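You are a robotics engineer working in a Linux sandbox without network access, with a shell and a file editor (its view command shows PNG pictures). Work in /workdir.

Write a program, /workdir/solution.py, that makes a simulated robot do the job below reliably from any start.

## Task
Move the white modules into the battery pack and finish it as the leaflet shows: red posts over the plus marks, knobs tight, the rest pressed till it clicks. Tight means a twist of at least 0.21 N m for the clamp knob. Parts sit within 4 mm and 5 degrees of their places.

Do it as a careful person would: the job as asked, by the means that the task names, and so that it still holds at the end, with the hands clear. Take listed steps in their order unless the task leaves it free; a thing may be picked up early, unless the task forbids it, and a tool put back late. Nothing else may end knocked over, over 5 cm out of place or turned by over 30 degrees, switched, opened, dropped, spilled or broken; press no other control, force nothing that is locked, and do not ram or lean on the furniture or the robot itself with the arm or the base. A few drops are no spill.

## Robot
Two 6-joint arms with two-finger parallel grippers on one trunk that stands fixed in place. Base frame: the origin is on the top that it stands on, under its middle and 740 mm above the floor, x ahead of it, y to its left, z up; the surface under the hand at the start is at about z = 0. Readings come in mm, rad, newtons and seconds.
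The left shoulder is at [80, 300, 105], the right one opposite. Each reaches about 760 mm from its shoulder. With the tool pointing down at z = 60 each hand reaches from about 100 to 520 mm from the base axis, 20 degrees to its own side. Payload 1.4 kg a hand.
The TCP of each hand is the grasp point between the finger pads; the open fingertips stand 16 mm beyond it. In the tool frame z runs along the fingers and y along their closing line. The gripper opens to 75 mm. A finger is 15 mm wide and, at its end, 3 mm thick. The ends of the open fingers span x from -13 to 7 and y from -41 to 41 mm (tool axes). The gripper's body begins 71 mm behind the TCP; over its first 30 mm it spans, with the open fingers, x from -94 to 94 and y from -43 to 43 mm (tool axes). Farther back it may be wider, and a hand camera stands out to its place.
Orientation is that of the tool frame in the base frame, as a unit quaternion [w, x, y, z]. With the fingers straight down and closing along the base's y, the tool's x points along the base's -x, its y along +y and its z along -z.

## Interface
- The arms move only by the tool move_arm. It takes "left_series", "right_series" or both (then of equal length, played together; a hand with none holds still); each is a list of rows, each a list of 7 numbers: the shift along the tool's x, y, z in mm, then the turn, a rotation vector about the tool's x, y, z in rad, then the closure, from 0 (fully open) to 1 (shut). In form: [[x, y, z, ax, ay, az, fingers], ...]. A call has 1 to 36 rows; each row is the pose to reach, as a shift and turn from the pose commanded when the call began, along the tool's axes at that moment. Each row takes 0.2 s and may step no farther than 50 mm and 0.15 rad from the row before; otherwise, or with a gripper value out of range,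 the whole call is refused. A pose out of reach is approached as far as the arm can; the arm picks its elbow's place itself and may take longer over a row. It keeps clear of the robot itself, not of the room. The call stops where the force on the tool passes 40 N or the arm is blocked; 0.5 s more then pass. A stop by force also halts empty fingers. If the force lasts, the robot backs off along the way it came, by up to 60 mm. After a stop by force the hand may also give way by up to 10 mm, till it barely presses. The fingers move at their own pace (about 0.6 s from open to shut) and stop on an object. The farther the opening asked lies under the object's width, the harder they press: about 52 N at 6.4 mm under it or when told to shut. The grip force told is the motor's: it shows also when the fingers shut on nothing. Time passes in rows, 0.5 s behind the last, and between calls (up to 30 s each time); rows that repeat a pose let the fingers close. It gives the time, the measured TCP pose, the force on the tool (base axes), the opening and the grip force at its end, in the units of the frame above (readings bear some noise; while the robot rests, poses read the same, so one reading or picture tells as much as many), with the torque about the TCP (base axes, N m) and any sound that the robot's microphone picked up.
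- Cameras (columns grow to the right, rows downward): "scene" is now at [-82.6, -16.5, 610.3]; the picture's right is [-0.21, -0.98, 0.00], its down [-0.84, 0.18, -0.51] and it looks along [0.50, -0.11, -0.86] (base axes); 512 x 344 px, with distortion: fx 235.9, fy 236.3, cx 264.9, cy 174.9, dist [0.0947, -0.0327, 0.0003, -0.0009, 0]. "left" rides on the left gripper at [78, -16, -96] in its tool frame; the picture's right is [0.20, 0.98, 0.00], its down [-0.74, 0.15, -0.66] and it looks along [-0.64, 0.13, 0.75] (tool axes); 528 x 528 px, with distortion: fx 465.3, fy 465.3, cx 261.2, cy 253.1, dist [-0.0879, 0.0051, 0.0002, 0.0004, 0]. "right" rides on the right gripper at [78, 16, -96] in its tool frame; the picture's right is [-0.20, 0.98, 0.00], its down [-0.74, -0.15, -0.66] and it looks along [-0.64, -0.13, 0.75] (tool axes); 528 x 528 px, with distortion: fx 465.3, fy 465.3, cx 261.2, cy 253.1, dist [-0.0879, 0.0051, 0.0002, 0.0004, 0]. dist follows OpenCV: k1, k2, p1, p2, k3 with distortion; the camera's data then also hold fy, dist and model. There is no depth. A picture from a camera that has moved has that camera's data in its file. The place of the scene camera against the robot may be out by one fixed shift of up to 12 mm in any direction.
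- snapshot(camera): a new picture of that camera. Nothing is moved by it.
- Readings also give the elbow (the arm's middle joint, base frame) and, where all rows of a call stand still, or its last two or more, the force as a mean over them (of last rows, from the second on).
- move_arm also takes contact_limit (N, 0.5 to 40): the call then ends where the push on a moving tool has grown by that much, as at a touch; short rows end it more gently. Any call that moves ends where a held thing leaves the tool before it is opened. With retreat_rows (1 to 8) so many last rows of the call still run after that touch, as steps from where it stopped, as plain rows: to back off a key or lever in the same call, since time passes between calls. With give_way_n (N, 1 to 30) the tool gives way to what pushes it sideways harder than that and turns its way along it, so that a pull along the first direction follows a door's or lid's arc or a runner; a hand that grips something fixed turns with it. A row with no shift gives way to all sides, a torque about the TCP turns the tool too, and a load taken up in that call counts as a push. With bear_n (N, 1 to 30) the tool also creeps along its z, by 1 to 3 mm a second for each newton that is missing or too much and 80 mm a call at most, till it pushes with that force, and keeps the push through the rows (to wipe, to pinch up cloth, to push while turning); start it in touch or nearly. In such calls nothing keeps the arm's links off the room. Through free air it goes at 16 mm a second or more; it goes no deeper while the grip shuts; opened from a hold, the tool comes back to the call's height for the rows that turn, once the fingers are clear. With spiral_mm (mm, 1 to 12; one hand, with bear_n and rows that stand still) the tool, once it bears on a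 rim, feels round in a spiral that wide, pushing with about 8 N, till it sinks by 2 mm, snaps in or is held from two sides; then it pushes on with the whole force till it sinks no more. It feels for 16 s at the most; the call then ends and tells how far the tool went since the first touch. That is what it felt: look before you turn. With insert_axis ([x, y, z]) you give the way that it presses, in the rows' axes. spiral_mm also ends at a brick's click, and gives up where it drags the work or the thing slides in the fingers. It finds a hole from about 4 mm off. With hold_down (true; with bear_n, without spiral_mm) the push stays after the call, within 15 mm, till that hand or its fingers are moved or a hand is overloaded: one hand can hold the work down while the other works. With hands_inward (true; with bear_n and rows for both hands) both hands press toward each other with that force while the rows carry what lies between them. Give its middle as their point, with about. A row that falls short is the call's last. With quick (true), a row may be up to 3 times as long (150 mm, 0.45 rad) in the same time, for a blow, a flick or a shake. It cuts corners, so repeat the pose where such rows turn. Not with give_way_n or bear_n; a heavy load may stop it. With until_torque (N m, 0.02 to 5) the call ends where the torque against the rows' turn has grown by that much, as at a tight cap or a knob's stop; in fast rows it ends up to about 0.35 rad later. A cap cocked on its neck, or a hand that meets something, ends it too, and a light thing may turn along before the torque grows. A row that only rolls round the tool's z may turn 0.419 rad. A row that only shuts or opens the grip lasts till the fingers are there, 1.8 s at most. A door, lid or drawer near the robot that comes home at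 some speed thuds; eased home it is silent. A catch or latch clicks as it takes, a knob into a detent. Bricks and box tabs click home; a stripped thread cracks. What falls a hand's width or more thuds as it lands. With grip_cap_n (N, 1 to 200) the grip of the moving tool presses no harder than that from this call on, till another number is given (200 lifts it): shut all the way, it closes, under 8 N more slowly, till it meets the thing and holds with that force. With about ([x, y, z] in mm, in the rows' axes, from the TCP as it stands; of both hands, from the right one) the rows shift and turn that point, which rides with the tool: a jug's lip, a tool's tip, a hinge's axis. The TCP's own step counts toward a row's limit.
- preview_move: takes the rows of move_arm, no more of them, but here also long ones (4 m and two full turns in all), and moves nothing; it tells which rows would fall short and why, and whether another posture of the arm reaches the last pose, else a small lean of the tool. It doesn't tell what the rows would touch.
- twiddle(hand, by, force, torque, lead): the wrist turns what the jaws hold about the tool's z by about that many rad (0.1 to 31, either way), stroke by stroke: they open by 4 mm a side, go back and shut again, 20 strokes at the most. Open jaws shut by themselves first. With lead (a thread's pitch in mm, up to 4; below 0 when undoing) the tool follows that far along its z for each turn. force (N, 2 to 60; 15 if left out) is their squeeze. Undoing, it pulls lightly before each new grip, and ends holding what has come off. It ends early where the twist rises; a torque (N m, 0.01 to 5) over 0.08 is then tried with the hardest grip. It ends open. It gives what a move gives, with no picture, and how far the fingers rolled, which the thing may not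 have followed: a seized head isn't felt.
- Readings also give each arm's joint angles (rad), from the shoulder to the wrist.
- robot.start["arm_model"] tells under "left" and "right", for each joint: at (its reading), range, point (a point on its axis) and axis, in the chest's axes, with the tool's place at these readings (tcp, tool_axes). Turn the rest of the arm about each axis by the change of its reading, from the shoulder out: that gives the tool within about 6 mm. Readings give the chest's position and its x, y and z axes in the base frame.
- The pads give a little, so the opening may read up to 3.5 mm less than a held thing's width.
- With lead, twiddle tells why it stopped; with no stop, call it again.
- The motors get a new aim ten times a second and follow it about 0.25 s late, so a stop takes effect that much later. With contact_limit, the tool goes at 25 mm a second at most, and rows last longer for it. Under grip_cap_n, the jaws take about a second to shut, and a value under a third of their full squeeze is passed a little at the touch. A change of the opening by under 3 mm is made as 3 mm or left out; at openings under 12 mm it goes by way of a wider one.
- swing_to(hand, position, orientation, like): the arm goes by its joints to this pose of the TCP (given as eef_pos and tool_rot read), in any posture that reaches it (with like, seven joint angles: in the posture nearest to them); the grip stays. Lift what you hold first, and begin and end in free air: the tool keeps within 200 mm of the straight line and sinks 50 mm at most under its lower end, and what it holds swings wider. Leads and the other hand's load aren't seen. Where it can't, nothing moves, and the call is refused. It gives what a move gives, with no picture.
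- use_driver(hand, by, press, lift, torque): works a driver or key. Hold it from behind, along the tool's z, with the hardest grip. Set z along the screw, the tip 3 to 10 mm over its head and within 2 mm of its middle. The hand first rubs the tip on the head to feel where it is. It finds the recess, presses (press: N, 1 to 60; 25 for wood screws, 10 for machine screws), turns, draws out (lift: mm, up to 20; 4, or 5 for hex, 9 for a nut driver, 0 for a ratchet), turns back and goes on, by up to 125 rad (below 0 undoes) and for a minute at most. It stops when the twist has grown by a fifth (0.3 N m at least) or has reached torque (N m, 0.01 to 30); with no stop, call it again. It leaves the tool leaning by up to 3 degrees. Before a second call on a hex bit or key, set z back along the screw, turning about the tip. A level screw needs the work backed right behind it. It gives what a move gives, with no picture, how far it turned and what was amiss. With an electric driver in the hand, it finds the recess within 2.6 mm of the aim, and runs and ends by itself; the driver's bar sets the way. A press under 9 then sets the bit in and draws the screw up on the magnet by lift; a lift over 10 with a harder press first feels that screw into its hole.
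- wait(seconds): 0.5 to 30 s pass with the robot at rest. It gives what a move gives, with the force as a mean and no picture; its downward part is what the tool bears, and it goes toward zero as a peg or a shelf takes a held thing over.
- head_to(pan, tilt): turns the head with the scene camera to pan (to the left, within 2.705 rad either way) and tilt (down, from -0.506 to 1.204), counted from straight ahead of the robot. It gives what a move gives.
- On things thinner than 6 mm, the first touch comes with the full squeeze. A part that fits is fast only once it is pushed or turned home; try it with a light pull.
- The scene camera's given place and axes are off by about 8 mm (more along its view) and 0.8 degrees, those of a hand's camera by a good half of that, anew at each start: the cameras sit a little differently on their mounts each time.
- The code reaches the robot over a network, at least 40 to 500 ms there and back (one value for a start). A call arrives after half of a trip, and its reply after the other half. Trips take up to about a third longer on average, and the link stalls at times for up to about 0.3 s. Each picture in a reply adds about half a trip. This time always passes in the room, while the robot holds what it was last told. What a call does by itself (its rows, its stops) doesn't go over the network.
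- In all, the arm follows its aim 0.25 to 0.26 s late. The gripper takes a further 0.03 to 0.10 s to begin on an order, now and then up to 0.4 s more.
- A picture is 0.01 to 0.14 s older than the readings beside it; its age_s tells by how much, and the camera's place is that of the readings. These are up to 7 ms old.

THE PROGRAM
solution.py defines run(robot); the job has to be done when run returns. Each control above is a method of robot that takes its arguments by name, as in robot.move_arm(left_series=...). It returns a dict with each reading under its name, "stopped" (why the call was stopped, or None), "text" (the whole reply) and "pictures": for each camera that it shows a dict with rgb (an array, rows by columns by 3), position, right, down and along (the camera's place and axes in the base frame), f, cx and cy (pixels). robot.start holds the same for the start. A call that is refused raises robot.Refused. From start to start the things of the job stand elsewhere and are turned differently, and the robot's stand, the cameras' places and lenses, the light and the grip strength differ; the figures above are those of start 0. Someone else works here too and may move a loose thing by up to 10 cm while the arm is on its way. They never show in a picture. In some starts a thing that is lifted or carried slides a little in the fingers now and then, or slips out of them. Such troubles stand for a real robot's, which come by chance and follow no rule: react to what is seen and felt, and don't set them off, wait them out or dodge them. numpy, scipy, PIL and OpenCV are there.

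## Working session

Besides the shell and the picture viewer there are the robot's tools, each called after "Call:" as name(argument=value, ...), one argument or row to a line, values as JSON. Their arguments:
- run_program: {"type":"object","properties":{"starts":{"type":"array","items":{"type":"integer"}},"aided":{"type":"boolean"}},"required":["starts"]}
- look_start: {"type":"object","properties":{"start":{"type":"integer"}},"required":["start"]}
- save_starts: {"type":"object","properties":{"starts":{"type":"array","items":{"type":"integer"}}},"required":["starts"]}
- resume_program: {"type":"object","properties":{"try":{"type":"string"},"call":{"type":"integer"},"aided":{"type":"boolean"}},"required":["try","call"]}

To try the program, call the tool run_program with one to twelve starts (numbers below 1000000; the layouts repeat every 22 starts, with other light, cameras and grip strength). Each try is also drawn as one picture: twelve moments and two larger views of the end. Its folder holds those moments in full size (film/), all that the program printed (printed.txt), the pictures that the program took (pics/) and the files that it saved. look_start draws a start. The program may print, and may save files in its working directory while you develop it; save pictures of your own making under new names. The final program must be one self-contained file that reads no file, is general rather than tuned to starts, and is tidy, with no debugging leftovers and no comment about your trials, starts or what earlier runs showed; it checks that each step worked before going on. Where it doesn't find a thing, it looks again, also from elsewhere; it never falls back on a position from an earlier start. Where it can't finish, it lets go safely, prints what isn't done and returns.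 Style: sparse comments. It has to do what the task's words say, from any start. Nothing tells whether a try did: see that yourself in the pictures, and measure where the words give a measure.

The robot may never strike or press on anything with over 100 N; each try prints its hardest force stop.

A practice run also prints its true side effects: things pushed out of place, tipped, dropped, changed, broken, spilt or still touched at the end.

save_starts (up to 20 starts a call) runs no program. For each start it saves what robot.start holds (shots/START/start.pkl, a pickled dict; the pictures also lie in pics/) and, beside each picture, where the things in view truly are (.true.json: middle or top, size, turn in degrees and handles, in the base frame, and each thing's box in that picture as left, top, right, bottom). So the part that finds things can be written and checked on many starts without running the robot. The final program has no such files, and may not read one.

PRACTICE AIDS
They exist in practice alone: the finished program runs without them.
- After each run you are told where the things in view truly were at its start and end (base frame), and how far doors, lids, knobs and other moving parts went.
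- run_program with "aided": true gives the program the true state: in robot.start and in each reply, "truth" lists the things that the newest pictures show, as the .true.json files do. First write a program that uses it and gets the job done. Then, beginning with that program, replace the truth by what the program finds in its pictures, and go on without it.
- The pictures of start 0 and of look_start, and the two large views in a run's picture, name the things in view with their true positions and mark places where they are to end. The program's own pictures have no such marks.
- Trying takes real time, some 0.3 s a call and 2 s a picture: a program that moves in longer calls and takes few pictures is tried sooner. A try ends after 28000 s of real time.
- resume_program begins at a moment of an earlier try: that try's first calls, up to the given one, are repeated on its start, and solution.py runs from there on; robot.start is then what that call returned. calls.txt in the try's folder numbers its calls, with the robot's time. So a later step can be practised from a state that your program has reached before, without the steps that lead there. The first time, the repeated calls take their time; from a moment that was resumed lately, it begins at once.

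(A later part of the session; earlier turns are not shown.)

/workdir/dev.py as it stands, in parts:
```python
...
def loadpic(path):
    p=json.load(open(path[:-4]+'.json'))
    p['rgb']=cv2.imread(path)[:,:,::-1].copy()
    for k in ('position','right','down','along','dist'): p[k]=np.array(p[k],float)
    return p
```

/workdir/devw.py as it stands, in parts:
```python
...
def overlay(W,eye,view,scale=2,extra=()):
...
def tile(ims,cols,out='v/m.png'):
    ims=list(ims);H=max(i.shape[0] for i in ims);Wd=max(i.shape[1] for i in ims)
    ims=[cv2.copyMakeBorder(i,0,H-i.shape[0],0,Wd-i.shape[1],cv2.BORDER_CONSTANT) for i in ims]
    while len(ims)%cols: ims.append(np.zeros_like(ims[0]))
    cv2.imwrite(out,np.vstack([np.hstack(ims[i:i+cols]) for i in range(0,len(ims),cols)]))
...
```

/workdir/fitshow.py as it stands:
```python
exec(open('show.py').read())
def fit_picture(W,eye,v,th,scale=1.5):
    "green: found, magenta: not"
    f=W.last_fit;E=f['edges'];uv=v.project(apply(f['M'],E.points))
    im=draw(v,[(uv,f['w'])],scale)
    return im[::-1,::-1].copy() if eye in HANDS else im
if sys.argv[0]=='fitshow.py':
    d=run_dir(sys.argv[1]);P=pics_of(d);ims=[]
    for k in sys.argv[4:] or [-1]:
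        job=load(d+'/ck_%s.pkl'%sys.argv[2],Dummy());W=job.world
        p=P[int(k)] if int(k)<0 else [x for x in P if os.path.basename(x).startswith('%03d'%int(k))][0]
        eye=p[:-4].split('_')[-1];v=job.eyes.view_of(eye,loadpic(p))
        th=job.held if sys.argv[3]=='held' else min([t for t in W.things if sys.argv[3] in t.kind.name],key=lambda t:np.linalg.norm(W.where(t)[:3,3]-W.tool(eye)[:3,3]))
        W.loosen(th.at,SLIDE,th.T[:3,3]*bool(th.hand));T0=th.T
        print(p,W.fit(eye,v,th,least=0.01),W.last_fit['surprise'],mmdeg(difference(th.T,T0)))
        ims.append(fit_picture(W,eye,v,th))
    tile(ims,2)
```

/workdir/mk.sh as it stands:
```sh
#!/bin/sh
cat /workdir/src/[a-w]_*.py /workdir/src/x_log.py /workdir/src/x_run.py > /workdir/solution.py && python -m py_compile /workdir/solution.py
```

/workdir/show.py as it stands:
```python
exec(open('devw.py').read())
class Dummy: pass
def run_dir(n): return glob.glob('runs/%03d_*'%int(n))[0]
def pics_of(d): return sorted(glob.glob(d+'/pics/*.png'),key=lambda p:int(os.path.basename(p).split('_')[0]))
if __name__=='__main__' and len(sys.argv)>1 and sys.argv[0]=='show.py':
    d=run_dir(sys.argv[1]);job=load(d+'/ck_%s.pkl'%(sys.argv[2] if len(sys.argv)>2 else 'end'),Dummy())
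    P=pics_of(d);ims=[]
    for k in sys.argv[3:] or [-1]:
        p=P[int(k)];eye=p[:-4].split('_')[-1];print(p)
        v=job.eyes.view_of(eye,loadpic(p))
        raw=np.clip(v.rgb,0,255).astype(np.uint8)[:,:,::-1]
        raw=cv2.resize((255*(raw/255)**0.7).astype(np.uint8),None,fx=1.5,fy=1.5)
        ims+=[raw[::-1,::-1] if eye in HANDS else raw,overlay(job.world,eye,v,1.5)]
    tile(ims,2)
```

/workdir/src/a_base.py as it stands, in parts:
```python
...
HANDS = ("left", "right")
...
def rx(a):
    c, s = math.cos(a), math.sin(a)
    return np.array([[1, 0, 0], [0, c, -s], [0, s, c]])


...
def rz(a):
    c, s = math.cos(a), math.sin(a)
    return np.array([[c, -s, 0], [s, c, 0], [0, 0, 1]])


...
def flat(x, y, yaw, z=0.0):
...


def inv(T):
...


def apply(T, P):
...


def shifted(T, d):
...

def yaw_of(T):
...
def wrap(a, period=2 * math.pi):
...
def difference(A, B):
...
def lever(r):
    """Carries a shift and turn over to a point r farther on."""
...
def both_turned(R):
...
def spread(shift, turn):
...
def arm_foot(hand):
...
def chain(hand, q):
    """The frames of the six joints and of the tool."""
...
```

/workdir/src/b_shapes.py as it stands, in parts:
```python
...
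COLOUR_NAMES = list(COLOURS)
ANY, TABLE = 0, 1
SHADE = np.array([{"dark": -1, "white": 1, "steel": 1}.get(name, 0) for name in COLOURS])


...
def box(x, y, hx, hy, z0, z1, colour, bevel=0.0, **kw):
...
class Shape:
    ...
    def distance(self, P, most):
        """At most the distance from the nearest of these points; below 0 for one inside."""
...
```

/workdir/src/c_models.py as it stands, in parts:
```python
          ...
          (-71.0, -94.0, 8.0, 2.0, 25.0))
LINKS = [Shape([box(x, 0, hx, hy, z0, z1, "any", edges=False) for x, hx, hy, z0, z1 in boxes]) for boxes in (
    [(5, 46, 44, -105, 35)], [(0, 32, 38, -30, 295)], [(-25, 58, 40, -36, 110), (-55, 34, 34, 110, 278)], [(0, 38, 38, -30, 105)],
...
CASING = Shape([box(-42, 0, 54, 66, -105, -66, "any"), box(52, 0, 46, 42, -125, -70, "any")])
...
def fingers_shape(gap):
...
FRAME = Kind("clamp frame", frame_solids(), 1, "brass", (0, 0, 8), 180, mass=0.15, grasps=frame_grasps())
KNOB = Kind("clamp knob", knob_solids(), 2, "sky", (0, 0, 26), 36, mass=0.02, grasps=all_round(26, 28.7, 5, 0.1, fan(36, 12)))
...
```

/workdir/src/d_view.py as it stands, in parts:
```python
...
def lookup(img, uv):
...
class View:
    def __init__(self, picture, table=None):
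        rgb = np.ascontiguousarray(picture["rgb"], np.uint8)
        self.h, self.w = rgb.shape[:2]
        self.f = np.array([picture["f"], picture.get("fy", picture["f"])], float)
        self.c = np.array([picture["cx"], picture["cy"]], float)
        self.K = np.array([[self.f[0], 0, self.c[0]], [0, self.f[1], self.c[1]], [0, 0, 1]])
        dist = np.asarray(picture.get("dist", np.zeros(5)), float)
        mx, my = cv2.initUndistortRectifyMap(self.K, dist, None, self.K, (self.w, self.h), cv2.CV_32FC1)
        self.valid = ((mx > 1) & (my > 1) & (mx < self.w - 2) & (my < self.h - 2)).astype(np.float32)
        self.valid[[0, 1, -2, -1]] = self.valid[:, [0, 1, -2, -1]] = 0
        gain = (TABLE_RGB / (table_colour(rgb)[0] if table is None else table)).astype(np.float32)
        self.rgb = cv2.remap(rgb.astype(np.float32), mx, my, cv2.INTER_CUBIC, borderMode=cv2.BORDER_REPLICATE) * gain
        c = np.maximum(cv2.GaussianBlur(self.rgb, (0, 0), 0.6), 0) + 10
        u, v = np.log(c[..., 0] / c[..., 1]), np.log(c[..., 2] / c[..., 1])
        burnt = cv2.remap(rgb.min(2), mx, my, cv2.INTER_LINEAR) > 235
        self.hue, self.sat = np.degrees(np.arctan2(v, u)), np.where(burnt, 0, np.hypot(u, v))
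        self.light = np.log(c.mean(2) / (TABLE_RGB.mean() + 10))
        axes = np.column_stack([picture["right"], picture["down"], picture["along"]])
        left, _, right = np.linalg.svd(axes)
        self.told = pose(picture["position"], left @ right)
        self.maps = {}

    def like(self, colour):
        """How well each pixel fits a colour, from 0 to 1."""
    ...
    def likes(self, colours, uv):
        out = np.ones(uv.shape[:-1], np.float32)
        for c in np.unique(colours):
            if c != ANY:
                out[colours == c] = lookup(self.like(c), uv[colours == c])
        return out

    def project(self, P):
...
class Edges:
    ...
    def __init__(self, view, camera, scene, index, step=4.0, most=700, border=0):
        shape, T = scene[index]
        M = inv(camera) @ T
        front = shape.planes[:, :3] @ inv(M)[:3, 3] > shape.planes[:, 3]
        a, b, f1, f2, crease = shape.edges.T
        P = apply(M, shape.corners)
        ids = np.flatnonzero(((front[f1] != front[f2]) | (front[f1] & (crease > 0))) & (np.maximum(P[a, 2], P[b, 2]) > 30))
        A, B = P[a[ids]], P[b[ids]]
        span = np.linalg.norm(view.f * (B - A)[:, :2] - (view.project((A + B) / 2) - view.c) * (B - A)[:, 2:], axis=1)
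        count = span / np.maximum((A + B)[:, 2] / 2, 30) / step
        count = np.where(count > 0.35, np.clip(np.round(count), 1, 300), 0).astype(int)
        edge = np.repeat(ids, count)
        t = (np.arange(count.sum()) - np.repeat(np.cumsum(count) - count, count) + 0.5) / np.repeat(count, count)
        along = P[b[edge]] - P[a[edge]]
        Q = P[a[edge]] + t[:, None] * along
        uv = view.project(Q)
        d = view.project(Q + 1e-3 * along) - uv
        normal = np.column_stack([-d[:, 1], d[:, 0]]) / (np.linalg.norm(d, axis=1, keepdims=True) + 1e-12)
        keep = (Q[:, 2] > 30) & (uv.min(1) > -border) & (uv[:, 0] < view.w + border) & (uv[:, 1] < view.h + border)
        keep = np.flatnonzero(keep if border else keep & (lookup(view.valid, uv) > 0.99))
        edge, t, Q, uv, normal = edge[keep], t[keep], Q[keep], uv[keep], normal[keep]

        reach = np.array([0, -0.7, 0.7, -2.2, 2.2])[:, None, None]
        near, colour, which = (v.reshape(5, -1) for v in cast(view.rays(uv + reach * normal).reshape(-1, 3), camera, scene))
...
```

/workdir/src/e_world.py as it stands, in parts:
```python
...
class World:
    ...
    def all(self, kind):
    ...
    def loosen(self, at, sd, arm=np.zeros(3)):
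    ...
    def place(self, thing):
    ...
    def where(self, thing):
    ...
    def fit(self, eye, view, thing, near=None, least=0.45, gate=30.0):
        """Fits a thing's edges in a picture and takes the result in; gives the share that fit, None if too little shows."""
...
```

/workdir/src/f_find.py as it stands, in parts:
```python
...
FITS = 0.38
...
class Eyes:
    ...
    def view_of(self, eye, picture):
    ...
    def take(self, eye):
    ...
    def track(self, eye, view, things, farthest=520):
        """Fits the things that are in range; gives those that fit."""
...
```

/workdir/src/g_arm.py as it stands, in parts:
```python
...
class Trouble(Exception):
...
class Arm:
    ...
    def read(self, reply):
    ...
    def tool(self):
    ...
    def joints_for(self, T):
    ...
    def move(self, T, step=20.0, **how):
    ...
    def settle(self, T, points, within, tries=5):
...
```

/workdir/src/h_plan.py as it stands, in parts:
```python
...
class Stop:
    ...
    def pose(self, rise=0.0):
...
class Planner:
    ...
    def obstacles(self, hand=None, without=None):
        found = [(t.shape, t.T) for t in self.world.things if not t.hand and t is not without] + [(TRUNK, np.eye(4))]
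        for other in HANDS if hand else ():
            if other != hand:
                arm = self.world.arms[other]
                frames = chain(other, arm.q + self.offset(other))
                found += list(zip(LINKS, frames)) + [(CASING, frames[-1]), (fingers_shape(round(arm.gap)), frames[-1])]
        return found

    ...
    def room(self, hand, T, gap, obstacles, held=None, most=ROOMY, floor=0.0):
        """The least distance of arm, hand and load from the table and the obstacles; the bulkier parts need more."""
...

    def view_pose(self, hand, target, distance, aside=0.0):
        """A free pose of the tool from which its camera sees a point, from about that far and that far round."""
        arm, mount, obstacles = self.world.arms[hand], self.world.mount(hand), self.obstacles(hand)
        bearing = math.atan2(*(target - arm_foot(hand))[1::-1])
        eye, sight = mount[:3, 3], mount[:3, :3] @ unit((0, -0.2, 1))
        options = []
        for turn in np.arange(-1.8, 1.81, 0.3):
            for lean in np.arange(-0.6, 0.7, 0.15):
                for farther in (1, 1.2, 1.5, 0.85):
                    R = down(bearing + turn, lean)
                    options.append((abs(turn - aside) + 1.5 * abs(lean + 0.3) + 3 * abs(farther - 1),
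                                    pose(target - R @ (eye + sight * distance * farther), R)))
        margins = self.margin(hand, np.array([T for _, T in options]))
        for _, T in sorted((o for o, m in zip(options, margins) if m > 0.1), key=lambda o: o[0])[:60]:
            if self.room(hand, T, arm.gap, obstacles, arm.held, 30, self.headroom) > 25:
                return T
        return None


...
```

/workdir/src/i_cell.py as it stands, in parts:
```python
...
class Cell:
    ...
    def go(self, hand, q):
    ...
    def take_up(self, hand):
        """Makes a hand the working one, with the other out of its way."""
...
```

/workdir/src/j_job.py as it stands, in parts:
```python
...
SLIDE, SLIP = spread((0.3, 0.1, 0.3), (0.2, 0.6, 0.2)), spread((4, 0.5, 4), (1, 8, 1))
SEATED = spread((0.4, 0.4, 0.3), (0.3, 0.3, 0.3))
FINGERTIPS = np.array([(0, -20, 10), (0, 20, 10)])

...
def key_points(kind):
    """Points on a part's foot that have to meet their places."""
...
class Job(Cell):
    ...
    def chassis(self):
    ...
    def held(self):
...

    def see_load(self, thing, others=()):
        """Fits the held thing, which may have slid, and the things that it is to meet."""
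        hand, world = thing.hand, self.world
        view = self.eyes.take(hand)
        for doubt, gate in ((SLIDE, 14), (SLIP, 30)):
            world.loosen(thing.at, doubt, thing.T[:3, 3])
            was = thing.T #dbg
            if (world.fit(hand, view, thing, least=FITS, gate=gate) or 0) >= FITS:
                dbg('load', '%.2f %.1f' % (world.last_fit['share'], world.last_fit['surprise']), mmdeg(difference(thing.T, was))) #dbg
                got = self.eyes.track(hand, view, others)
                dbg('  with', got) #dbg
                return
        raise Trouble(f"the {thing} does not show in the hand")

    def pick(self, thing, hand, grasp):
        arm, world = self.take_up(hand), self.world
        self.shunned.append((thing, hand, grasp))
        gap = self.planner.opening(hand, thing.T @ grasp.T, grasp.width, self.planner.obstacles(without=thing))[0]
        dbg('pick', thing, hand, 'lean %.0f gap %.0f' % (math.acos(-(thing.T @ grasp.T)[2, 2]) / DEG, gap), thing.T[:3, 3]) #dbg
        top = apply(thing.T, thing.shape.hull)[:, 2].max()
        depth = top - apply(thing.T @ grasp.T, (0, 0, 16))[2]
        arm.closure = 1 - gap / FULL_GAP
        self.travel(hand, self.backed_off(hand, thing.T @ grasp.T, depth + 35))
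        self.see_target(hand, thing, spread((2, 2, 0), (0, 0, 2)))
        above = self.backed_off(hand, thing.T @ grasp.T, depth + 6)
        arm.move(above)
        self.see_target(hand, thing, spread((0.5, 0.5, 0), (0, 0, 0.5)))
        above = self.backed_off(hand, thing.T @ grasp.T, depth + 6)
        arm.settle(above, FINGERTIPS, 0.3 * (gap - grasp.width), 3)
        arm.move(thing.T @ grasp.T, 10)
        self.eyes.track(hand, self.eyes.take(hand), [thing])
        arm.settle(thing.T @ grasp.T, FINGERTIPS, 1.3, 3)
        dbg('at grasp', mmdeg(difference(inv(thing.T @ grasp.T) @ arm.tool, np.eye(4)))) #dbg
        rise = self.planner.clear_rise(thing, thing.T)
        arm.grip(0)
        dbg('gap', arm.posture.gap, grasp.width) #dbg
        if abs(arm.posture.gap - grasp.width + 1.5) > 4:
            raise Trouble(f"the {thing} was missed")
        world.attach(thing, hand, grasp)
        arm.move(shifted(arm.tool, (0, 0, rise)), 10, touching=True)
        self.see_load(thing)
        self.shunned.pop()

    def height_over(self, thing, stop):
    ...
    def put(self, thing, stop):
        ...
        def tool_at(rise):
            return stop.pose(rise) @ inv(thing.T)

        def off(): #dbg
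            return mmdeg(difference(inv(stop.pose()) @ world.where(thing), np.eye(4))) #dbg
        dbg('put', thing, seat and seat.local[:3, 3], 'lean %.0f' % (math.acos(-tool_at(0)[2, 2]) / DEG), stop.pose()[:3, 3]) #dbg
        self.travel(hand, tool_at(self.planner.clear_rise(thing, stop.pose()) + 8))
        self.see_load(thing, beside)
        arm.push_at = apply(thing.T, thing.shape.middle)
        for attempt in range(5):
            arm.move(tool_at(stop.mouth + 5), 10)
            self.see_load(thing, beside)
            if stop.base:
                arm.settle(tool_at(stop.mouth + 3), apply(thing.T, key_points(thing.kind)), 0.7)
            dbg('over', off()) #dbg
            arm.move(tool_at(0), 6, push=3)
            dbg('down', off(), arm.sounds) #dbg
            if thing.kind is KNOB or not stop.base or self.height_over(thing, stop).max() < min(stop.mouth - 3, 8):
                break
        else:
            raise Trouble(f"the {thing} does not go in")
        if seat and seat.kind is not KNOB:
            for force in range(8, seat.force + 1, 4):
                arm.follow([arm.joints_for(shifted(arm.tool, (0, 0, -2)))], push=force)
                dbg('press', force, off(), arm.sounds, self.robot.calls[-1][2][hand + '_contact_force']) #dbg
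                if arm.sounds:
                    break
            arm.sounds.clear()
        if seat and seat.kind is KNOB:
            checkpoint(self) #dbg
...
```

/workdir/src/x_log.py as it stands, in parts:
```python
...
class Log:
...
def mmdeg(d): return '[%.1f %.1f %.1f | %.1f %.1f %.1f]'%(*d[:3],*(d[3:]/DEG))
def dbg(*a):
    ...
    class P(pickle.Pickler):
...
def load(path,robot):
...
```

View /workdir/v/m.png

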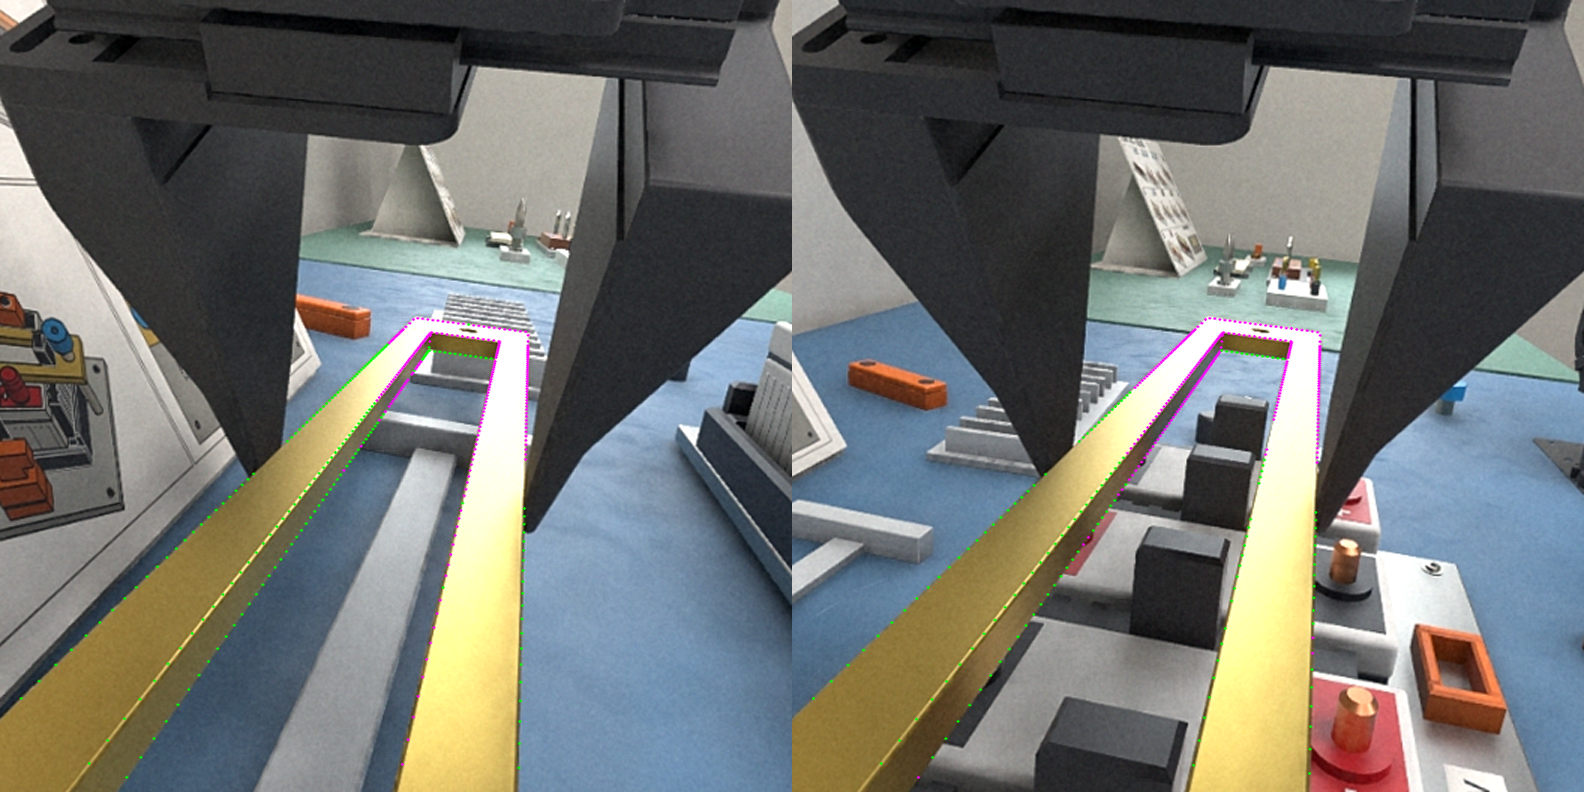

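```bash
cd /workdir; export OMP_NUM_THREADS=1 OPENBLAS_NUM_THREADS=1; python - <<'E'
p='src/d_view.py';s=open(p).read()
a=s.index("        A, B = P[a[ids]], P[b[ids]]");b=s.index("        along = P[b[edge]]")
s=s[:a]+"""        A, B = P[a[ids]], P[b[ids]]
        za, zb = np.maximum(A[:, 2], 30), np.maximum(B[:, 2], 30)
        t0, t1 = (za - A[:, 2]) / (zb - A[:, 2] + 1e-9), 1 - (zb - B[:, 2]) / (za - B[:, 2] + 1e-9)
        count = np.linalg.norm(view.project(A + t1[:, None] * (B - A)) - view.project(A + t0[:, None] * (B - A)), axis=1) / step
        count = np.where(count > 0.35, np.clip(np.round(count), 1, 400), 0).astype(int)
        k = np.repeat(np.arange(len(ids)), count)
        s = (np.arange(count.sum()) - (np.cumsum(count) - count)[k] + 0.5) / count[k]
        edge, t = ids[k], t0[k] + (t1 - t0)[k] * s * za[k] / (s * za[k] + (1 - s) * zb[k])
"""+s[b:]
s=s.replace("""        burnt = cv2.remap(rgb.min(2), mx, my, cv2.INTER_LINEAR) > 235
""","""        burnt = cv2.remap(rgb.min(2), mx, my, cv2.INTER_LINEAR) > 235
        self.glare = 0.7 * (cv2.remap(rgb[..., :2].min(2), mx, my, cv2.INTER_LINEAR) > 225).astype(np.float32)
""")
s=s.replace("""                out[colours == c] = lookup(self.like(c), uv[colours == c])
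""","""                out[colours == c] = lookup(np.maximum(self.like(c), self.glare) if c in METALS else self.like(c), uv[colours == c])
""")
open(p,'w').write(s)
p='src/b_shapes.py';s=open(p).read()
s=s.replace("ANY, TABLE = 0, 1\n","ANY, TABLE = 0, 1\nMETALS = [COLOUR_NAMES.index(name) for name in (\"brass\", \"copper\")]\n")
open(p,'w').write(s)
E
python fitshow.py 16 410 held -2 -1;echo '{"parts":19,"from":["016_start17",410]}' > cfg.json; ./mk.sh
```

```text
runs/016_start17/pics/466_left.png 0.6688320064762218 4.354282911618053 [0.2 -0.0 -0.4 | 0.7 0.0 -0.4]
runs/016_start17/pics/468_left.png 0.5574547815698239 4.391927997326241 [0.1 -0.0 -0.2 | 0.7 0.0 -0.4]
```

Call:
resume_program(
  try="runs/016_start17",
  call=410,
)

```text
start 17: the program ran to its end; ended at 1129 s after 33 calls; force stops 0; side effects: pk frame is still touched; picture: runs/017_start17/film.png
truly, at the start (base frame, mm): pack chassis middle [310.0, 48.0, 42.0], turned -92.0 degrees; pack module middle [274.0, 302.0, 36.0], turned 87.0 degrees; pack module middle [301.0, 390.0, 36.0], turned -80.0 degrees; pack module middle [472.0, 293.0, 36.0], turned -100.0 degrees; pack module middle [514.0, 414.0, 36.0], turned -3.0 degrees; cooling spacer middle [481.0, -185.0, 47.0], turned -89.0 degrees; cooling spacer middle [482.0, -229.0, 47.0], turned -89.0 degrees; cooling spacer middle [482.0, -273.0, 47.0], turned -89.0 degrees; cooling spacer middle [483.0, -317.0, 47.0], turned -89.0 degrees; cooling spacer middle [483.0, -361.0, 47.0], turned -89.0 degrees; clamp frame middle [507.0, 34.0, 18.0], turned -94.0 degrees; clamp knob middle [275.0, -199.0, 15.0], turned -110.0 degrees; clamp knob middle [159.0, -442.0, 15.0], turned 91.0 degrees; busbar link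 middle [137.0, -49.0, 9.0], turned -60.0 degrees; busbar link middle [92.0, -154.0, 9.0], turned 55.0 degrees; busbar link middle [603.0, -277.0, 9.0], turned -21.0 degrees
truly, at the end (base frame, mm): pack chassis middle [310.0, 48.0, 42.0], turned -92.0 degrees; pack module middle [335.0, 81.0, 46.0], turned 88.0 degrees; pack module middle [336.0, 147.0, 46.0], turned -92.0 degrees; pack module middle [333.0, 15.0, 46.0], turned -92.0 degrees; pack module middle [330.0, -52.0, 46.0], turned 88.0 degrees; cooling spacer middle [331.0, -18.0, 51.0], turned -92.0 degrees; cooling spacer middle [338.0, 180.0, 51.0], turned 87.0 degrees; cooling spacer middle [335.0, 114.0, 51.0], turned -92.0 degrees; cooling spacer middle [329.0, -84.0, 51.0], turned -91.0 degrees; cooling spacer middle [334.0, 47.0, 51.0], turned -92.0 degrees; clamp frame middle [332.0, 50.0, 88.0], turned -92.0 degrees; clamp knob middle [275.0, -199.0, 15.0], turned -110.0 degrees; clamp knob middle [159.0, -442.0, 15.0], turned 91.0 degrees; busbar link middle [137.0, -49.0, 9.0], turned -60.0 degrees; busbar link middle [92.0, -154.0, 9.0], turned 55.0 degrees; busbar link middle [603.0, -277.0, 9.0], turned -21.0 degrees
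<run_path>.Trouble: the clamp frame does not go in
443 calls 56s {'move_arm': 45, 'snapshot': 5}
```

```bash
cd /workdir; cat $(ls -d runs/* | tail -1)/dbg.txt
```

```text
410 --- checkpoint
410 put clamp frame [ 0.  0. 67.] lean 32 [336.5  46.5  66.9]
412 load 0.55 3.2 [-0.1 -0.0 -0.1 | 0.6 0.0 -0.3]
412   with [chassis, module, module, module, cooling spacer, cooling spacer]
414 load 0.63 0.2 [0.0 0.0 -0.1 | 0.0 0.1 -0.1]
414   with [chassis, module, module, module, module, cooling spacer, cooling spacer, cooling spacer]
418 over [0.8 0.2 19.5 | 0.2 -0.1 0.1]
419 down [-0.6 1.1 16.1 | -0.8 0.6 -0.1] []
421 load 0.60 1.5 [0.4 0.0 -0.1 | 0.1 0.6 -0.1]
421   with [chassis, module, module, module, module, cooling spacer, cooling spacer, cooling spacer]
423 over [-0.1 0.3 19.7 | 0.2 -0.0 0.1]
424 down [-0.5 0.0 16.2 | -0.8 0.6 -0.0] []
426 load 0.62 1.4 [0.3 -0.0 -0.0 | -0.0 0.6 0.0]
426   with [chassis, module, module, module, module, cooling spacer, cooling spacer, cooling spacer]
431 over [0.5 0.8 18.4 | 0.2 -0.1 -0.0]
432 down [-0.4 0.7 16.0 | -0.8 0.4 0.0] []
434 load 0.63 0.6 [0.1 -0.0 0.0 | -0.0 0.4 0.0]
434   with [chassis, module, module, module, module, cooling spacer, cooling spacer, cooling spacer]
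437 over [-0.7 -0.4 20.1 | -0.0 -0.0 0.0]
438 down [-1.5 0.2 16.7 | -0.2 1.9 -0.1] []
440 load 0.54 12.0 [0.8 -0.0 0.1 | 0.3 1.7 -0.1]
440   with [chassis, module, module, module, module, cooling spacer, cooling spacer, cooling spacer]
442 over [0.1 0.3 20.4 | 0.2 -0.0 0.1]
443 down [-1.2 1.6 16.3 | -0.6 0.7 -0.1] []
443 Traceback (most recent call last):
  File "solution.py", line 2067, in run
  File "solution.py", line 2006, in work
  File "solution.py", line 1990, in advance
  File "solution.py", line 1948, in put
<run_path>.Trouble: the clamp frame does not go in
```

```bash
cd /workdir; export OMP_NUM_THREADS=1 OPENBLAS_NUM_THREADS=1; cat > t26.py <<'E'
exec(open('show.py').read())
d=run_dir(17);job=load(d+'/ck_end.pkl',Dummy());P=pics_of(d);W=job.world
v=job.eyes.view_of('left',loadpic(P[-1]))
im=overlay(W,'left',v,4)
raw=cv2.resize(np.clip(v.rgb,0,255).astype(np.uint8)[:,:,::-1].copy(),None,fx=4,fy=4,interpolation=cv2.INTER_CUBIC)[::-1,::-1]
tile([raw[700:1500,800:1600],im[700:1500,800:1600]],2)
th=job.held
T,J=W.place(th);C,JC=W.place(job.chassis)
D=both_turned(C).T@(J-lever(T[:3,3]-C[:3,3])@JC);print(mmdeg(np.sqrt(np.diag(D@W.P@D.T))))
print(mmdeg(np.sqrt(np.diag(W.P[th.at,th.at]))))
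print(difference(inv(th.T),min(FRAME.grasps,key=lambda g:np.abs(g.T-inv(th.T)).sum()).T))
E
python t26.py
```

```text
[0.9 0.2 0.3 | 0.2 0.1 0.1]
[0.8 0.2 0.7 | 0.2 0.1 0.2]
[ 0.65  0.71 -0.01 -0.02  0.06  0.  ]
```

View /workdir/v/m.png

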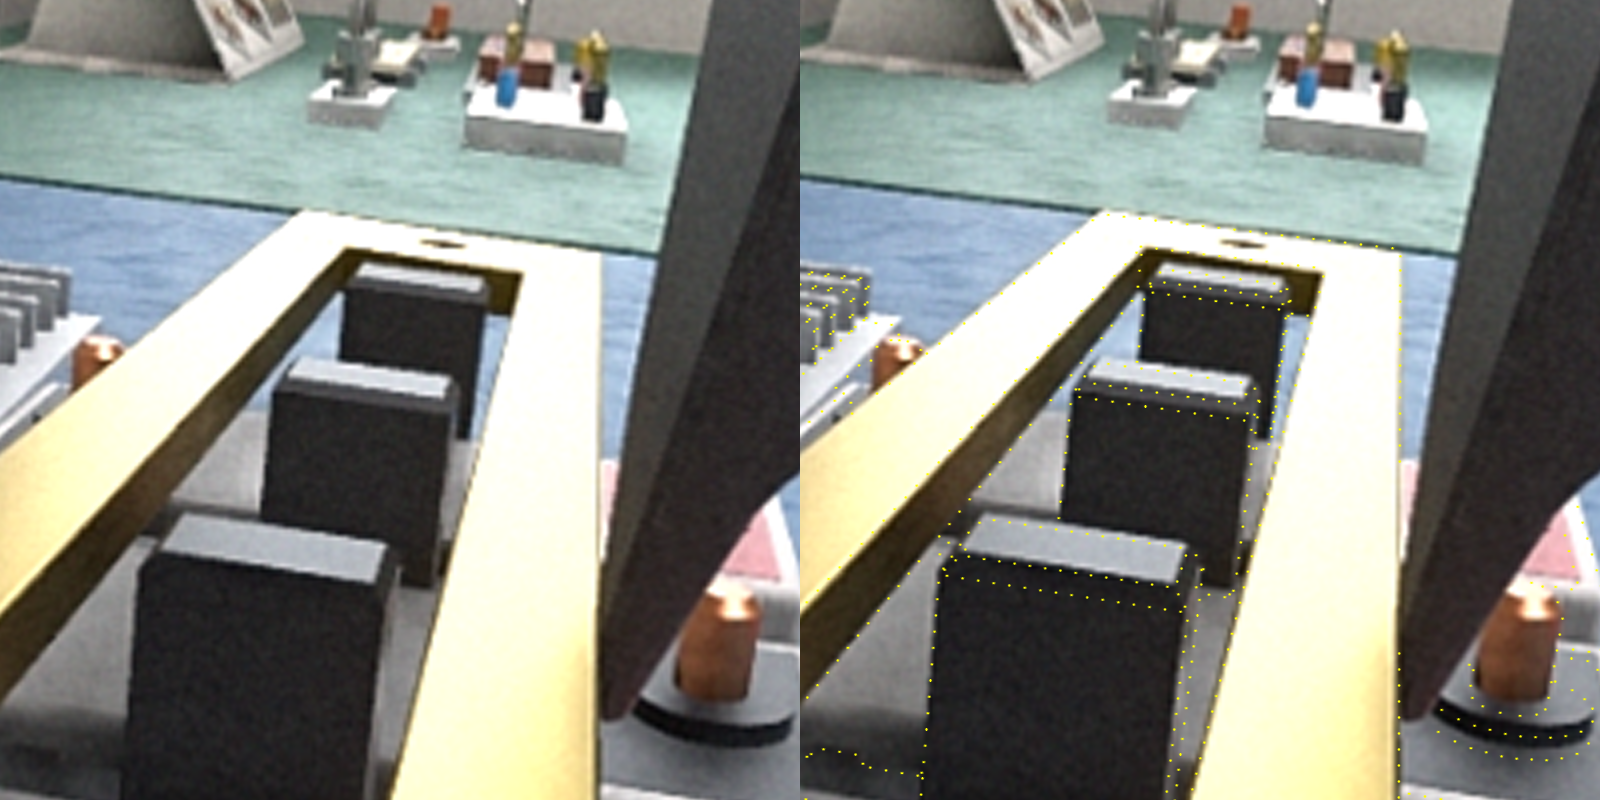

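```bash
cd /workdir; export OMP_NUM_THREADS=1 OPENBLAS_NUM_THREADS=1; python - <<'E'
p='src/b_shapes.py';s=open(p).read()
a=s.index("LINKS = [Shape(");b=s.index("TRUNK = ")
s=s[:a]+"""ARM_BOXES = ([(5, 46, 44, -105, 35)], [(0, 32, 38, -30, 295)], [(-25, 58, 40, -36, 110), (-55, 34, 34, 110, 278)],
             [(0, 38, 38, -30, 105)], [(0, 36, 36, -30, 30)], [(0, 36, 36, 0, 70)], [(0, 98, 66, -125, -66), (-20, 30, 42, -66, 16)])
LINKS, BERTHS = ([Shape([box(x, 0, hx + more, hy + more, z0 - more, z1 + more, "any", edges=False) for x, hx, hy, z0, z1 in boxes])
                  for boxes in ARM_BOXES[:count]] for count, more in ((6, 0), (7, 20)))
"""+s[b:]
open(p,'w').write(s)
p='src/h_plan.py';s=open(p).read()
s=s.replace("""                found += list(zip(LINKS, frames)) + [(CASING, frames[-1]), (fingers_shape(round(arm.gap)), frames[-1])]
""","""                found += [(LINKS[0], frames[0])] + list(zip(BERTHS, frames))[1:]
                found += [(arm.held.shape, self.world.where(arm.held))] if arm.held else []
""")
s=s.replace("""    def view_pose(self, hand, target, distance, aside=0.0):
        \"\"\"A free pose of the tool from which its camera sees a point, from about that far and that far round.\"\"\"
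""","""    def view_pose(self, hand, target, distance, aside=0.0):
        \"\"\"A free pose of the tool from which its camera sees a point, from about that far and that far round.\"\"\"
        other = next(name for name in HANDS if name != hand)
        screens = [(CASING, self.world.tool(other))] + list(zip(LINKS, chain(other, self.world.arms[other].q)))
""")
s=s.replace("""            if self.room(hand, T, arm.gap, obstacles, arm.held, 30, self.headroom) > 25:
                return T
""","""            line = np.linspace(apply(T, eye), target, 20)
            if all(shape.distance(apply(inv(at), line), 15) > 12 for shape, at in screens) and \\
                    self.room(hand, T, arm.gap, obstacles, arm.held, 30, self.headroom) > 25:
                return T
""").replace("key=lambda o: o[0])[:60]:","key=lambda o: o[0])[:120]:")
open(p,'w').write(s)
p='src/j_job.py';s=open(p).read()
a=s.index("    def see_load");b=s.index("    def pick")
s=s[:a]+'''    def see_load(self, thing, others=()):
        """Fits the held thing, which may have slid, and the things that it is to meet."""
        hand, world = thing.hand, self.world
        view = self.eyes.take(hand)
        for doubt, gate in ((SLIDE, 14), (SLIP, 30)):
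            world.loosen(thing.at, doubt, thing.T[:3, 3])
            was = thing.T #dbg
            if (world.fit(hand, view, thing, least=FITS, gate=gate) or 0) >= FITS:
                dbg('load', '%.2f %.1f' % (world.last_fit['share'], world.last_fit['surprise']), mmdeg(difference(thing.T, was))) #dbg
                break
        else:
            raise Trouble(f"the {thing} does not show in the hand")
        self.eyes.track(hand, view, others)
        helper = self.arms[hand].other.hand
        if helper not in self.parked:
            was = inv(self.chassis.T) @ world.where(thing) #dbg
            world.loosen(thing.at, spread((1, 0, 1), (0, 0.5, 0)), thing.T[:3, 3])
            got = self.eyes.track(helper, self.eyes.take(helper), [*others, thing])
            dbg('helper', got, mmdeg(difference(inv(self.chassis.T) @ world.where(thing), was))) #dbg

    def bring_helper(self, thing):
        """Sets the other hand's camera where it sees the held thing from another side."""
        helper = self.arms[thing.hand].other.hand
        points = apply(self.world.where(thing), key_points(thing.kind))
        target = min(points, key=lambda point: np.linalg.norm(point - arm_foot(helper)))
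        across = math.atan2(*self.world.tool(thing.hand)[1::-1, 1]) - math.atan2(*(target - arm_foot(helper))[1::-1])
        T = self.planner.view_pose(helper, target, 230, wrap(across, math.pi))
        if T is not None:
            self.parked.discard(helper)
            self.go(helper, self.arms[helper].joints_for(T))

'''+s[b:]
a=s.index("        for attempt in range(5):");b=s.index("        if seat and seat.kind is not KNOB:")
s=s[:a]+'''        for attempt, (ahead, aside) in enumerate(TRIES):
            aim = flat(0, 0, yaw_of(arm.tool @ pose(R=rx(math.pi))))[:3, :3] @ (ahead, aside, 0)
            arm.move(shifted(tool_at(stop.mouth + 5), aim), 10)
            if attempt == (thing.kind is not FRAME) and stop.base:
                self.bring_helper(thing)
            self.see_load(thing, beside)
            if stop.base:
                arm.settle(shifted(tool_at(stop.mouth + 3), aim), apply(thing.T, key_points(thing.kind)), 0.7)
            dbg('over', off()) #dbg
            arm.move(shifted(tool_at(-1), aim), 6, push=3)
            dbg('down', off(), arm.sounds) #dbg
            if thing.kind is KNOB or not stop.base or self.height_over(thing, stop).max() < min(stop.mouth - 3, 8):
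                break
        else:
            raise Trouble(f"the {thing} does not go in")
        self.take_up(hand)
'''+s[b:]
s=s.replace("FINGERTIPS =","TRIES = ((0, 0), (0, 0), (0, 0), (2, 0), (-2, 0), (0, 0), (0, 2), (0, -2), (4, 0), (-4, 0))\nFINGERTIPS =")
open(p,'w').write(s)
E
./mk.sh
```

```text
Traceback (most recent call last):
  File "<stdin>", line 2, in <module>
ValueError: substring not found
```

Call:
resume_program(
  try="runs/016_start17",
  call=410,
)

```text
start 17: the program ran to its end; ended at 1122 s after 30 calls; force stops 0; side effects: pk frame is still touched; picture: runs/018_start17/film.png
truly, at the start (base frame, mm): pack chassis middle [310.0, 48.0, 42.0], turned -92.0 degrees; pack module middle [274.0, 302.0, 36.0], turned 87.0 degrees; pack module middle [301.0, 390.0, 36.0], turned -80.0 degrees; pack module middle [472.0, 293.0, 36.0], turned -100.0 degrees; pack module middle [514.0, 414.0, 36.0], turned -3.0 degrees; cooling spacer middle [481.0, -185.0, 47.0], turned -89.0 degrees; cooling spacer middle [482.0, -229.0, 47.0], turned -89.0 degrees; cooling spacer middle [482.0, -273.0, 47.0], turned -89.0 degrees; cooling spacer middle [483.0, -317.0, 47.0], turned -89.0 degrees; cooling spacer middle [483.0, -361.0, 47.0], turned -89.0 degrees; clamp frame middle [507.0, 34.0, 18.0], turned -94.0 degrees; clamp knob middle [275.0, -199.0, 15.0], turned -110.0 degrees; clamp knob middle [159.0, -442.0, 15.0], turned 91.0 degrees; busbar link middle [137.0, -49.0, 9.0], turned -60.0 degrees; busbar link middle [92.0, -154.0, 9.0], turned 55.0 degrees; busbar link middle [603.0, -277.0, 9.0], turned -21.0 degrees
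truly, at the end (base frame, mm): pack chassis middle [310.0, 48.0, 42.0], turned -92.0 degrees; pack module middle [335.0, 81.0, 46.0], turned 88.0 degrees; pack module middle [336.0, 147.0, 46.0], turned -92.0 degrees; pack module middle [333.0, 15.0, 46.0], turned -92.0 degrees; pack module middle [330.0, -52.0, 46.0], turned 88.0 degrees; cooling spacer middle [331.0, -18.0, 51.0], turned -92.0 degrees; cooling spacer middle [338.0, 180.0, 51.0], turned 88.0 degrees; cooling spacer middle [335.0, 114.0, 51.0], turned -92.0 degrees; cooling spacer middle [329.0, -84.0, 51.0], turned -92.0 degrees; cooling spacer middle [333.0, 47.0, 51.0], turned -92.0 degrees; clamp frame middle [333.0, 51.0, 88.0], turned -92.0 degrees; clamp knob middle [275.0, -199.0, 15.0], turned -110.0 degrees; clamp knob middle [159.0, -442.0, 15.0], turned 91.0 degrees; busbar link middle [137.0, -49.0, 9.0], turned -60.0 degrees; busbar link middle [92.0, -154.0, 9.0], turned 55.0 degrees; busbar link middle [603.0, -277.0, 9.0], turned -21.0 degrees
<run_path>.Trouble: the clamp frame does not go in
440 calls 43s {'move_arm': 33, 'snapshot': 4}
```

```bash
cd /workdir; cat $(ls -d runs/* | tail -1)/dbg.txt
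```

```text
410 --- checkpoint
410 put clamp frame [ 0.  0. 67.] lean 32 [336.5  46.5  66.9]
412 load 0.55 4.2 [0.0 -0.0 -0.2 | 0.7 0.0 -0.4]
412   with [chassis, module, module, module, cooling spacer, cooling spacer]
414 load 0.62 0.2 [0.0 0.0 -0.0 | 0.1 0.1 -0.1]
414   with [chassis, module, module, module, module, cooling spacer, cooling spacer, cooling spacer]
419 over [0.1 0.9 19.2 | 0.3 -0.1 -0.1]
420 down [0.4 1.2 15.9 | -0.7 0.3 0.1] []
422 load 0.59 0.7 [0.3 -0.0 -0.2 | 0.1 0.3 -0.0]
422   with [chassis, module, module, module, module, cooling spacer, cooling spacer, cooling spacer]
423 over [-0.2 0.6 20.1 | 0.0 -0.1 -0.0]
424 down [-0.2 0.9 16.5 | -0.7 0.7 -0.0] []
426 load 0.56 1.9 [0.3 0.0 -0.1 | 0.1 0.7 -0.0]
426   with [chassis, module, module, module, module, cooling spacer, cooling spacer, cooling spacer]
427 over [-0.0 0.6 19.5 | 0.4 -0.2 0.0]
428 down [0.4 0.1 16.0 | -0.9 0.5 0.2] []
430 load 0.62 1.2 [0.3 -0.0 -0.2 | 0.1 0.4 -0.1]
430   with [chassis, module, module, module, module, cooling spacer, cooling spacer, cooling spacer]
435 over [0.7 0.3 19.6 | 0.2 -0.1 0.1]
436 down [-1.1 1.2 16.5 | -0.9 0.5 -0.1] []
438 load 0.60 0.4 [0.1 0.0 -0.1 | 0.1 0.2 -0.0]
438   with [chassis, module, module, module, module, cooling spacer, cooling spacer, cooling spacer, cooling spacer]
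439 over [0.5 0.2 20.3 | -0.1 -0.1 0.1]
440 down [-1.2 1.4 16.6 | -0.5 1.2 -0.2] []
440 Traceback (most recent call last):
  File "solution.py", line 2067, in run
  File "solution.py", line 2006, in work
  File "solution.py", line 1990, in advance
  File "solution.py", line 1948, in put
<run_path>.Trouble: the clamp frame does not go in
```

```bash
cd /workdir; cat > ed.py <<'E'
import glob
class F:
    def __init__(s,key): s.p=glob.glob('/workdir/src/%s*.py'%key)[0];s.s=open(s.p).read()
    def rep(s,a,b,n=1):
        assert s.s.count(a)>=1,('missing',a)
        assert n==0 or s.s.count(a)==n,('count',s.s.count(a),a)
        s.s=s.s.replace(a,b);return s.save()
    def between(s,a,b,new):
        i=s.s.index(a);j=s.s.index(b,i) if b else len(s.s);s.s=s.s[:i]+new+s.s[j:];return s.save()
    def save(s): open(s.p,'w').write(s.s);return s
E
python - <<'E' && ./mk.sh && echo ok
from ed import F
F('c').between("LINKS = [Shape(","TRUNK = ","""ARM_BOXES = ([(5, 46, 44, -105, 35)], [(0, 32, 38, -30, 295)], [(-25, 58, 40, -36, 110), (-55, 34, 34, 110, 278)],
             [(0, 38, 38, -30, 105)], [(0, 36, 36, -30, 30)], [(0, 36, 36, 0, 70)], [(0, 98, 66, -125, -66), (-20, 30, 42, -66, 16)])
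LINKS, BERTHS = ([Shape([box(x, 0, hx + more, hy + more, z0 - more, z1 + more, "any", edges=False) for x, hx, hy, z0, z1 in boxes])
                  for boxes in ARM_BOXES[:count]] for count, more in ((6, 0), (7, 20)))
""")
f=F('h')
f.rep("""                found += list(zip(LINKS, frames)) + [(CASING, frames[-1]), (fingers_shape(round(arm.gap)), frames[-1])]
""","""                found += [(LINKS[0], frames[0])] + list(zip(BERTHS, frames))[1:]
                found += [(arm.held.shape, self.world.where(arm.held))] if arm.held else []
""")
f.rep("""that far round.\"\"\"
""","""that far round.\"\"\"
        other = next(name for name in HANDS if name != hand)
        screens = [(CASING, self.world.tool(other))] + list(zip(LINKS, chain(other, self.world.arms[other].q)))
""")
f.rep("""            if self.room(hand, T, arm.gap, obstacles, arm.held, 30, self.headroom) > 25:
                return T
""","""            line = np.linspace(apply(T, eye), target, 20)
            if all(shape.distance(apply(inv(at), line), 15) > 12 for shape, at in screens) and \\
                    self.room(hand, T, arm.gap, obstacles, arm.held, 30, self.headroom) > 25:
                return T
""").rep("key=lambda o: o[0])[:60]:","key=lambda o: o[0])[:120]:")
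f=F('j')
f.between("    def see_load","    def pick",'''    def see_load(self, thing, others=()):
        """Fits the held thing, which may have slid, and the things that it is to meet."""
        hand, world = thing.hand, self.world
        view = self.eyes.take(hand)
        for doubt, gate in ((SLIDE, 14), (SLIP, 30)):
            world.loosen(thing.at, doubt, thing.T[:3, 3])
            was = thing.T #dbg
            if (world.fit(hand, view, thing, least=FITS, gate=gate) or 0) >= FITS:
                dbg('load', '%.2f %.1f' % (world.last_fit['share'], world.last_fit['surprise']), mmdeg(difference(thing.T, was))) #dbg
                break
        else:
            raise Trouble(f"the {thing} does not show in the hand")
        self.eyes.track(hand, view, others)
        helper = self.arms[hand].other.hand
        if helper not in self.parked:
            was = inv(self.chassis.T) @ world.where(thing) #dbg
            world.loosen(thing.at, spread((1, 0, 1), (0, 0.5, 0)), thing.T[:3, 3])
            got = self.eyes.track(helper, self.eyes.take(helper), [*others, thing])
            dbg('helper', len(got), thing in got, mmdeg(difference(inv(self.chassis.T) @ world.where(thing), was))) #dbg

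    def bring_helper(self, thing):
        """Sets the other hand's camera where it sees the held thing from another side."""
        helper = self.arms[thing.hand].other.hand
        points = apply(self.world.where(thing), key_points(thing.kind))
        target = min(points, key=lambda point: np.linalg.norm(point - arm_foot(helper)))
        across = math.atan2(*self.world.tool(thing.hand)[1::-1, 1]) - math.atan2(*(target - arm_foot(helper))[1::-1])
        T = self.planner.view_pose(helper, target, 230, wrap(across, math.pi))
        if T is not None:
            self.parked.discard(helper)
            self.go(helper, self.arms[helper].joints_for(T))

''')
f.between("        for attempt in range(5):","        if seat and seat.kind is not KNOB:",'''        for attempt, (ahead, aside) in enumerate(TRIES):
            aim = rz(yaw_of(arm.tool @ pose(R=rx(math.pi)))) @ (ahead, aside, 0)
            arm.move(shifted(tool_at(stop.mouth + 5), aim), 10)
            if attempt == (thing.kind is not FRAME) and stop.base:
                self.bring_helper(thing)
            self.see_load(thing, beside)
            if stop.base:
                arm.settle(shifted(tool_at(stop.mouth + 3), aim), apply(thing.T, key_points(thing.kind)), 0.7)
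            dbg('over', off()) #dbg
            arm.move(shifted(tool_at(-1), aim), 6, push=3)
            dbg('down', off(), arm.sounds) #dbg
            if thing.kind is KNOB or not stop.base or self.height_over(thing, stop).max() < min(stop.mouth - 3, 8):
                break
        else:
            raise Trouble(f"the {thing} does not go in")
        self.take_up(hand)
''')
f.rep("FINGERTIPS =","TRIES = ((0, 0), (0, 0), (0, 0), (2, 0), (-2, 0), (0, 0), (0, 2), (0, -2), (4, 0), (-4, 0))\nFINGERTIPS =")
E
```

```text
ok
```

Call:
resume_program(
  try="runs/016_start17",
  call=410,
)

```text
start 17: the program ran to its end; ended at 1283 s after 42 calls; force stops 0; side effects: pk frame is still touched; picture: runs/019_start17/film.png
truly, at the start (base frame, mm): pack chassis middle [310.0, 48.0, 42.0], turned -92.0 degrees; pack module middle [274.0, 302.0, 36.0], turned 87.0 degrees; pack module middle [301.0, 390.0, 36.0], turned -80.0 degrees; pack module middle [472.0, 293.0, 36.0], turned -100.0 degrees; pack module middle [514.0, 414.0, 36.0], turned -3.0 degrees; cooling spacer middle [481.0, -185.0, 47.0], turned -89.0 degrees; cooling spacer middle [482.0, -229.0, 47.0], turned -89.0 degrees; cooling spacer middle [482.0, -273.0, 47.0], turned -89.0 degrees; cooling spacer middle [483.0, -317.0, 47.0], turned -89.0 degrees; cooling spacer middle [483.0, -361.0, 47.0], turned -89.0 degrees; clamp frame middle [507.0, 34.0, 18.0], turned -94.0 degrees; clamp knob middle [275.0, -199.0, 15.0], turned -110.0 degrees; clamp knob middle [159.0, -442.0, 15.0], turned 91.0 degrees; busbar link middle [137.0, -49.0, 9.0], turned -60.0 degrees; busbar link middle [92.0, -154.0, 9.0], turned 55.0 degrees; busbar link middle [603.0, -277.0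, 9.0], turned -21.0 degrees
truly, at the end (base frame, mm): pack chassis middle [310.0, 48.0, 42.0], turned -92.0 degrees; pack module middle [335.0, 81.0, 46.0], turned 88.0 degrees; pack module middle [336.0, 147.0, 46.0], turned -92.0 degrees; pack module middle [333.0, 15.0, 46.0], turned -92.0 degrees; pack module middle [330.0, -52.0, 46.0], turned 88.0 degrees; cooling spacer middle [331.0, -18.0, 51.0], turned -92.0 degrees; cooling spacer middle [338.0, 180.0, 51.0], turned 87.0 degrees; cooling spacer middle [335.0, 114.0, 51.0], turned -91.0 degrees; cooling spacer middle [329.0, -84.0, 51.0], turned -91.0 degrees; cooling spacer middle [334.0, 47.0, 51.0], turned -92.0 degrees; clamp frame middle [334.0, 47.0, 72.0], turned -92.0 degrees; clamp knob middle [275.0, -199.0, 15.0], turned -110.0 degrees; clamp knob middle [329.0, -112.0, 97.0], turned 102.0 degrees; busbar link middle [137.0, -49.0, 9.0], turned -60.0 degrees; busbar link middle [92.0, -154.0, 9.0], turned 55.0 degrees; busbar link middle [603.0, -277.0, 9.0], turned -21.0 degrees
<run_path>.Trouble: enough
452 calls 165s {'move_arm': 49, 'snapshot': 17, 'twiddle': 93}
```

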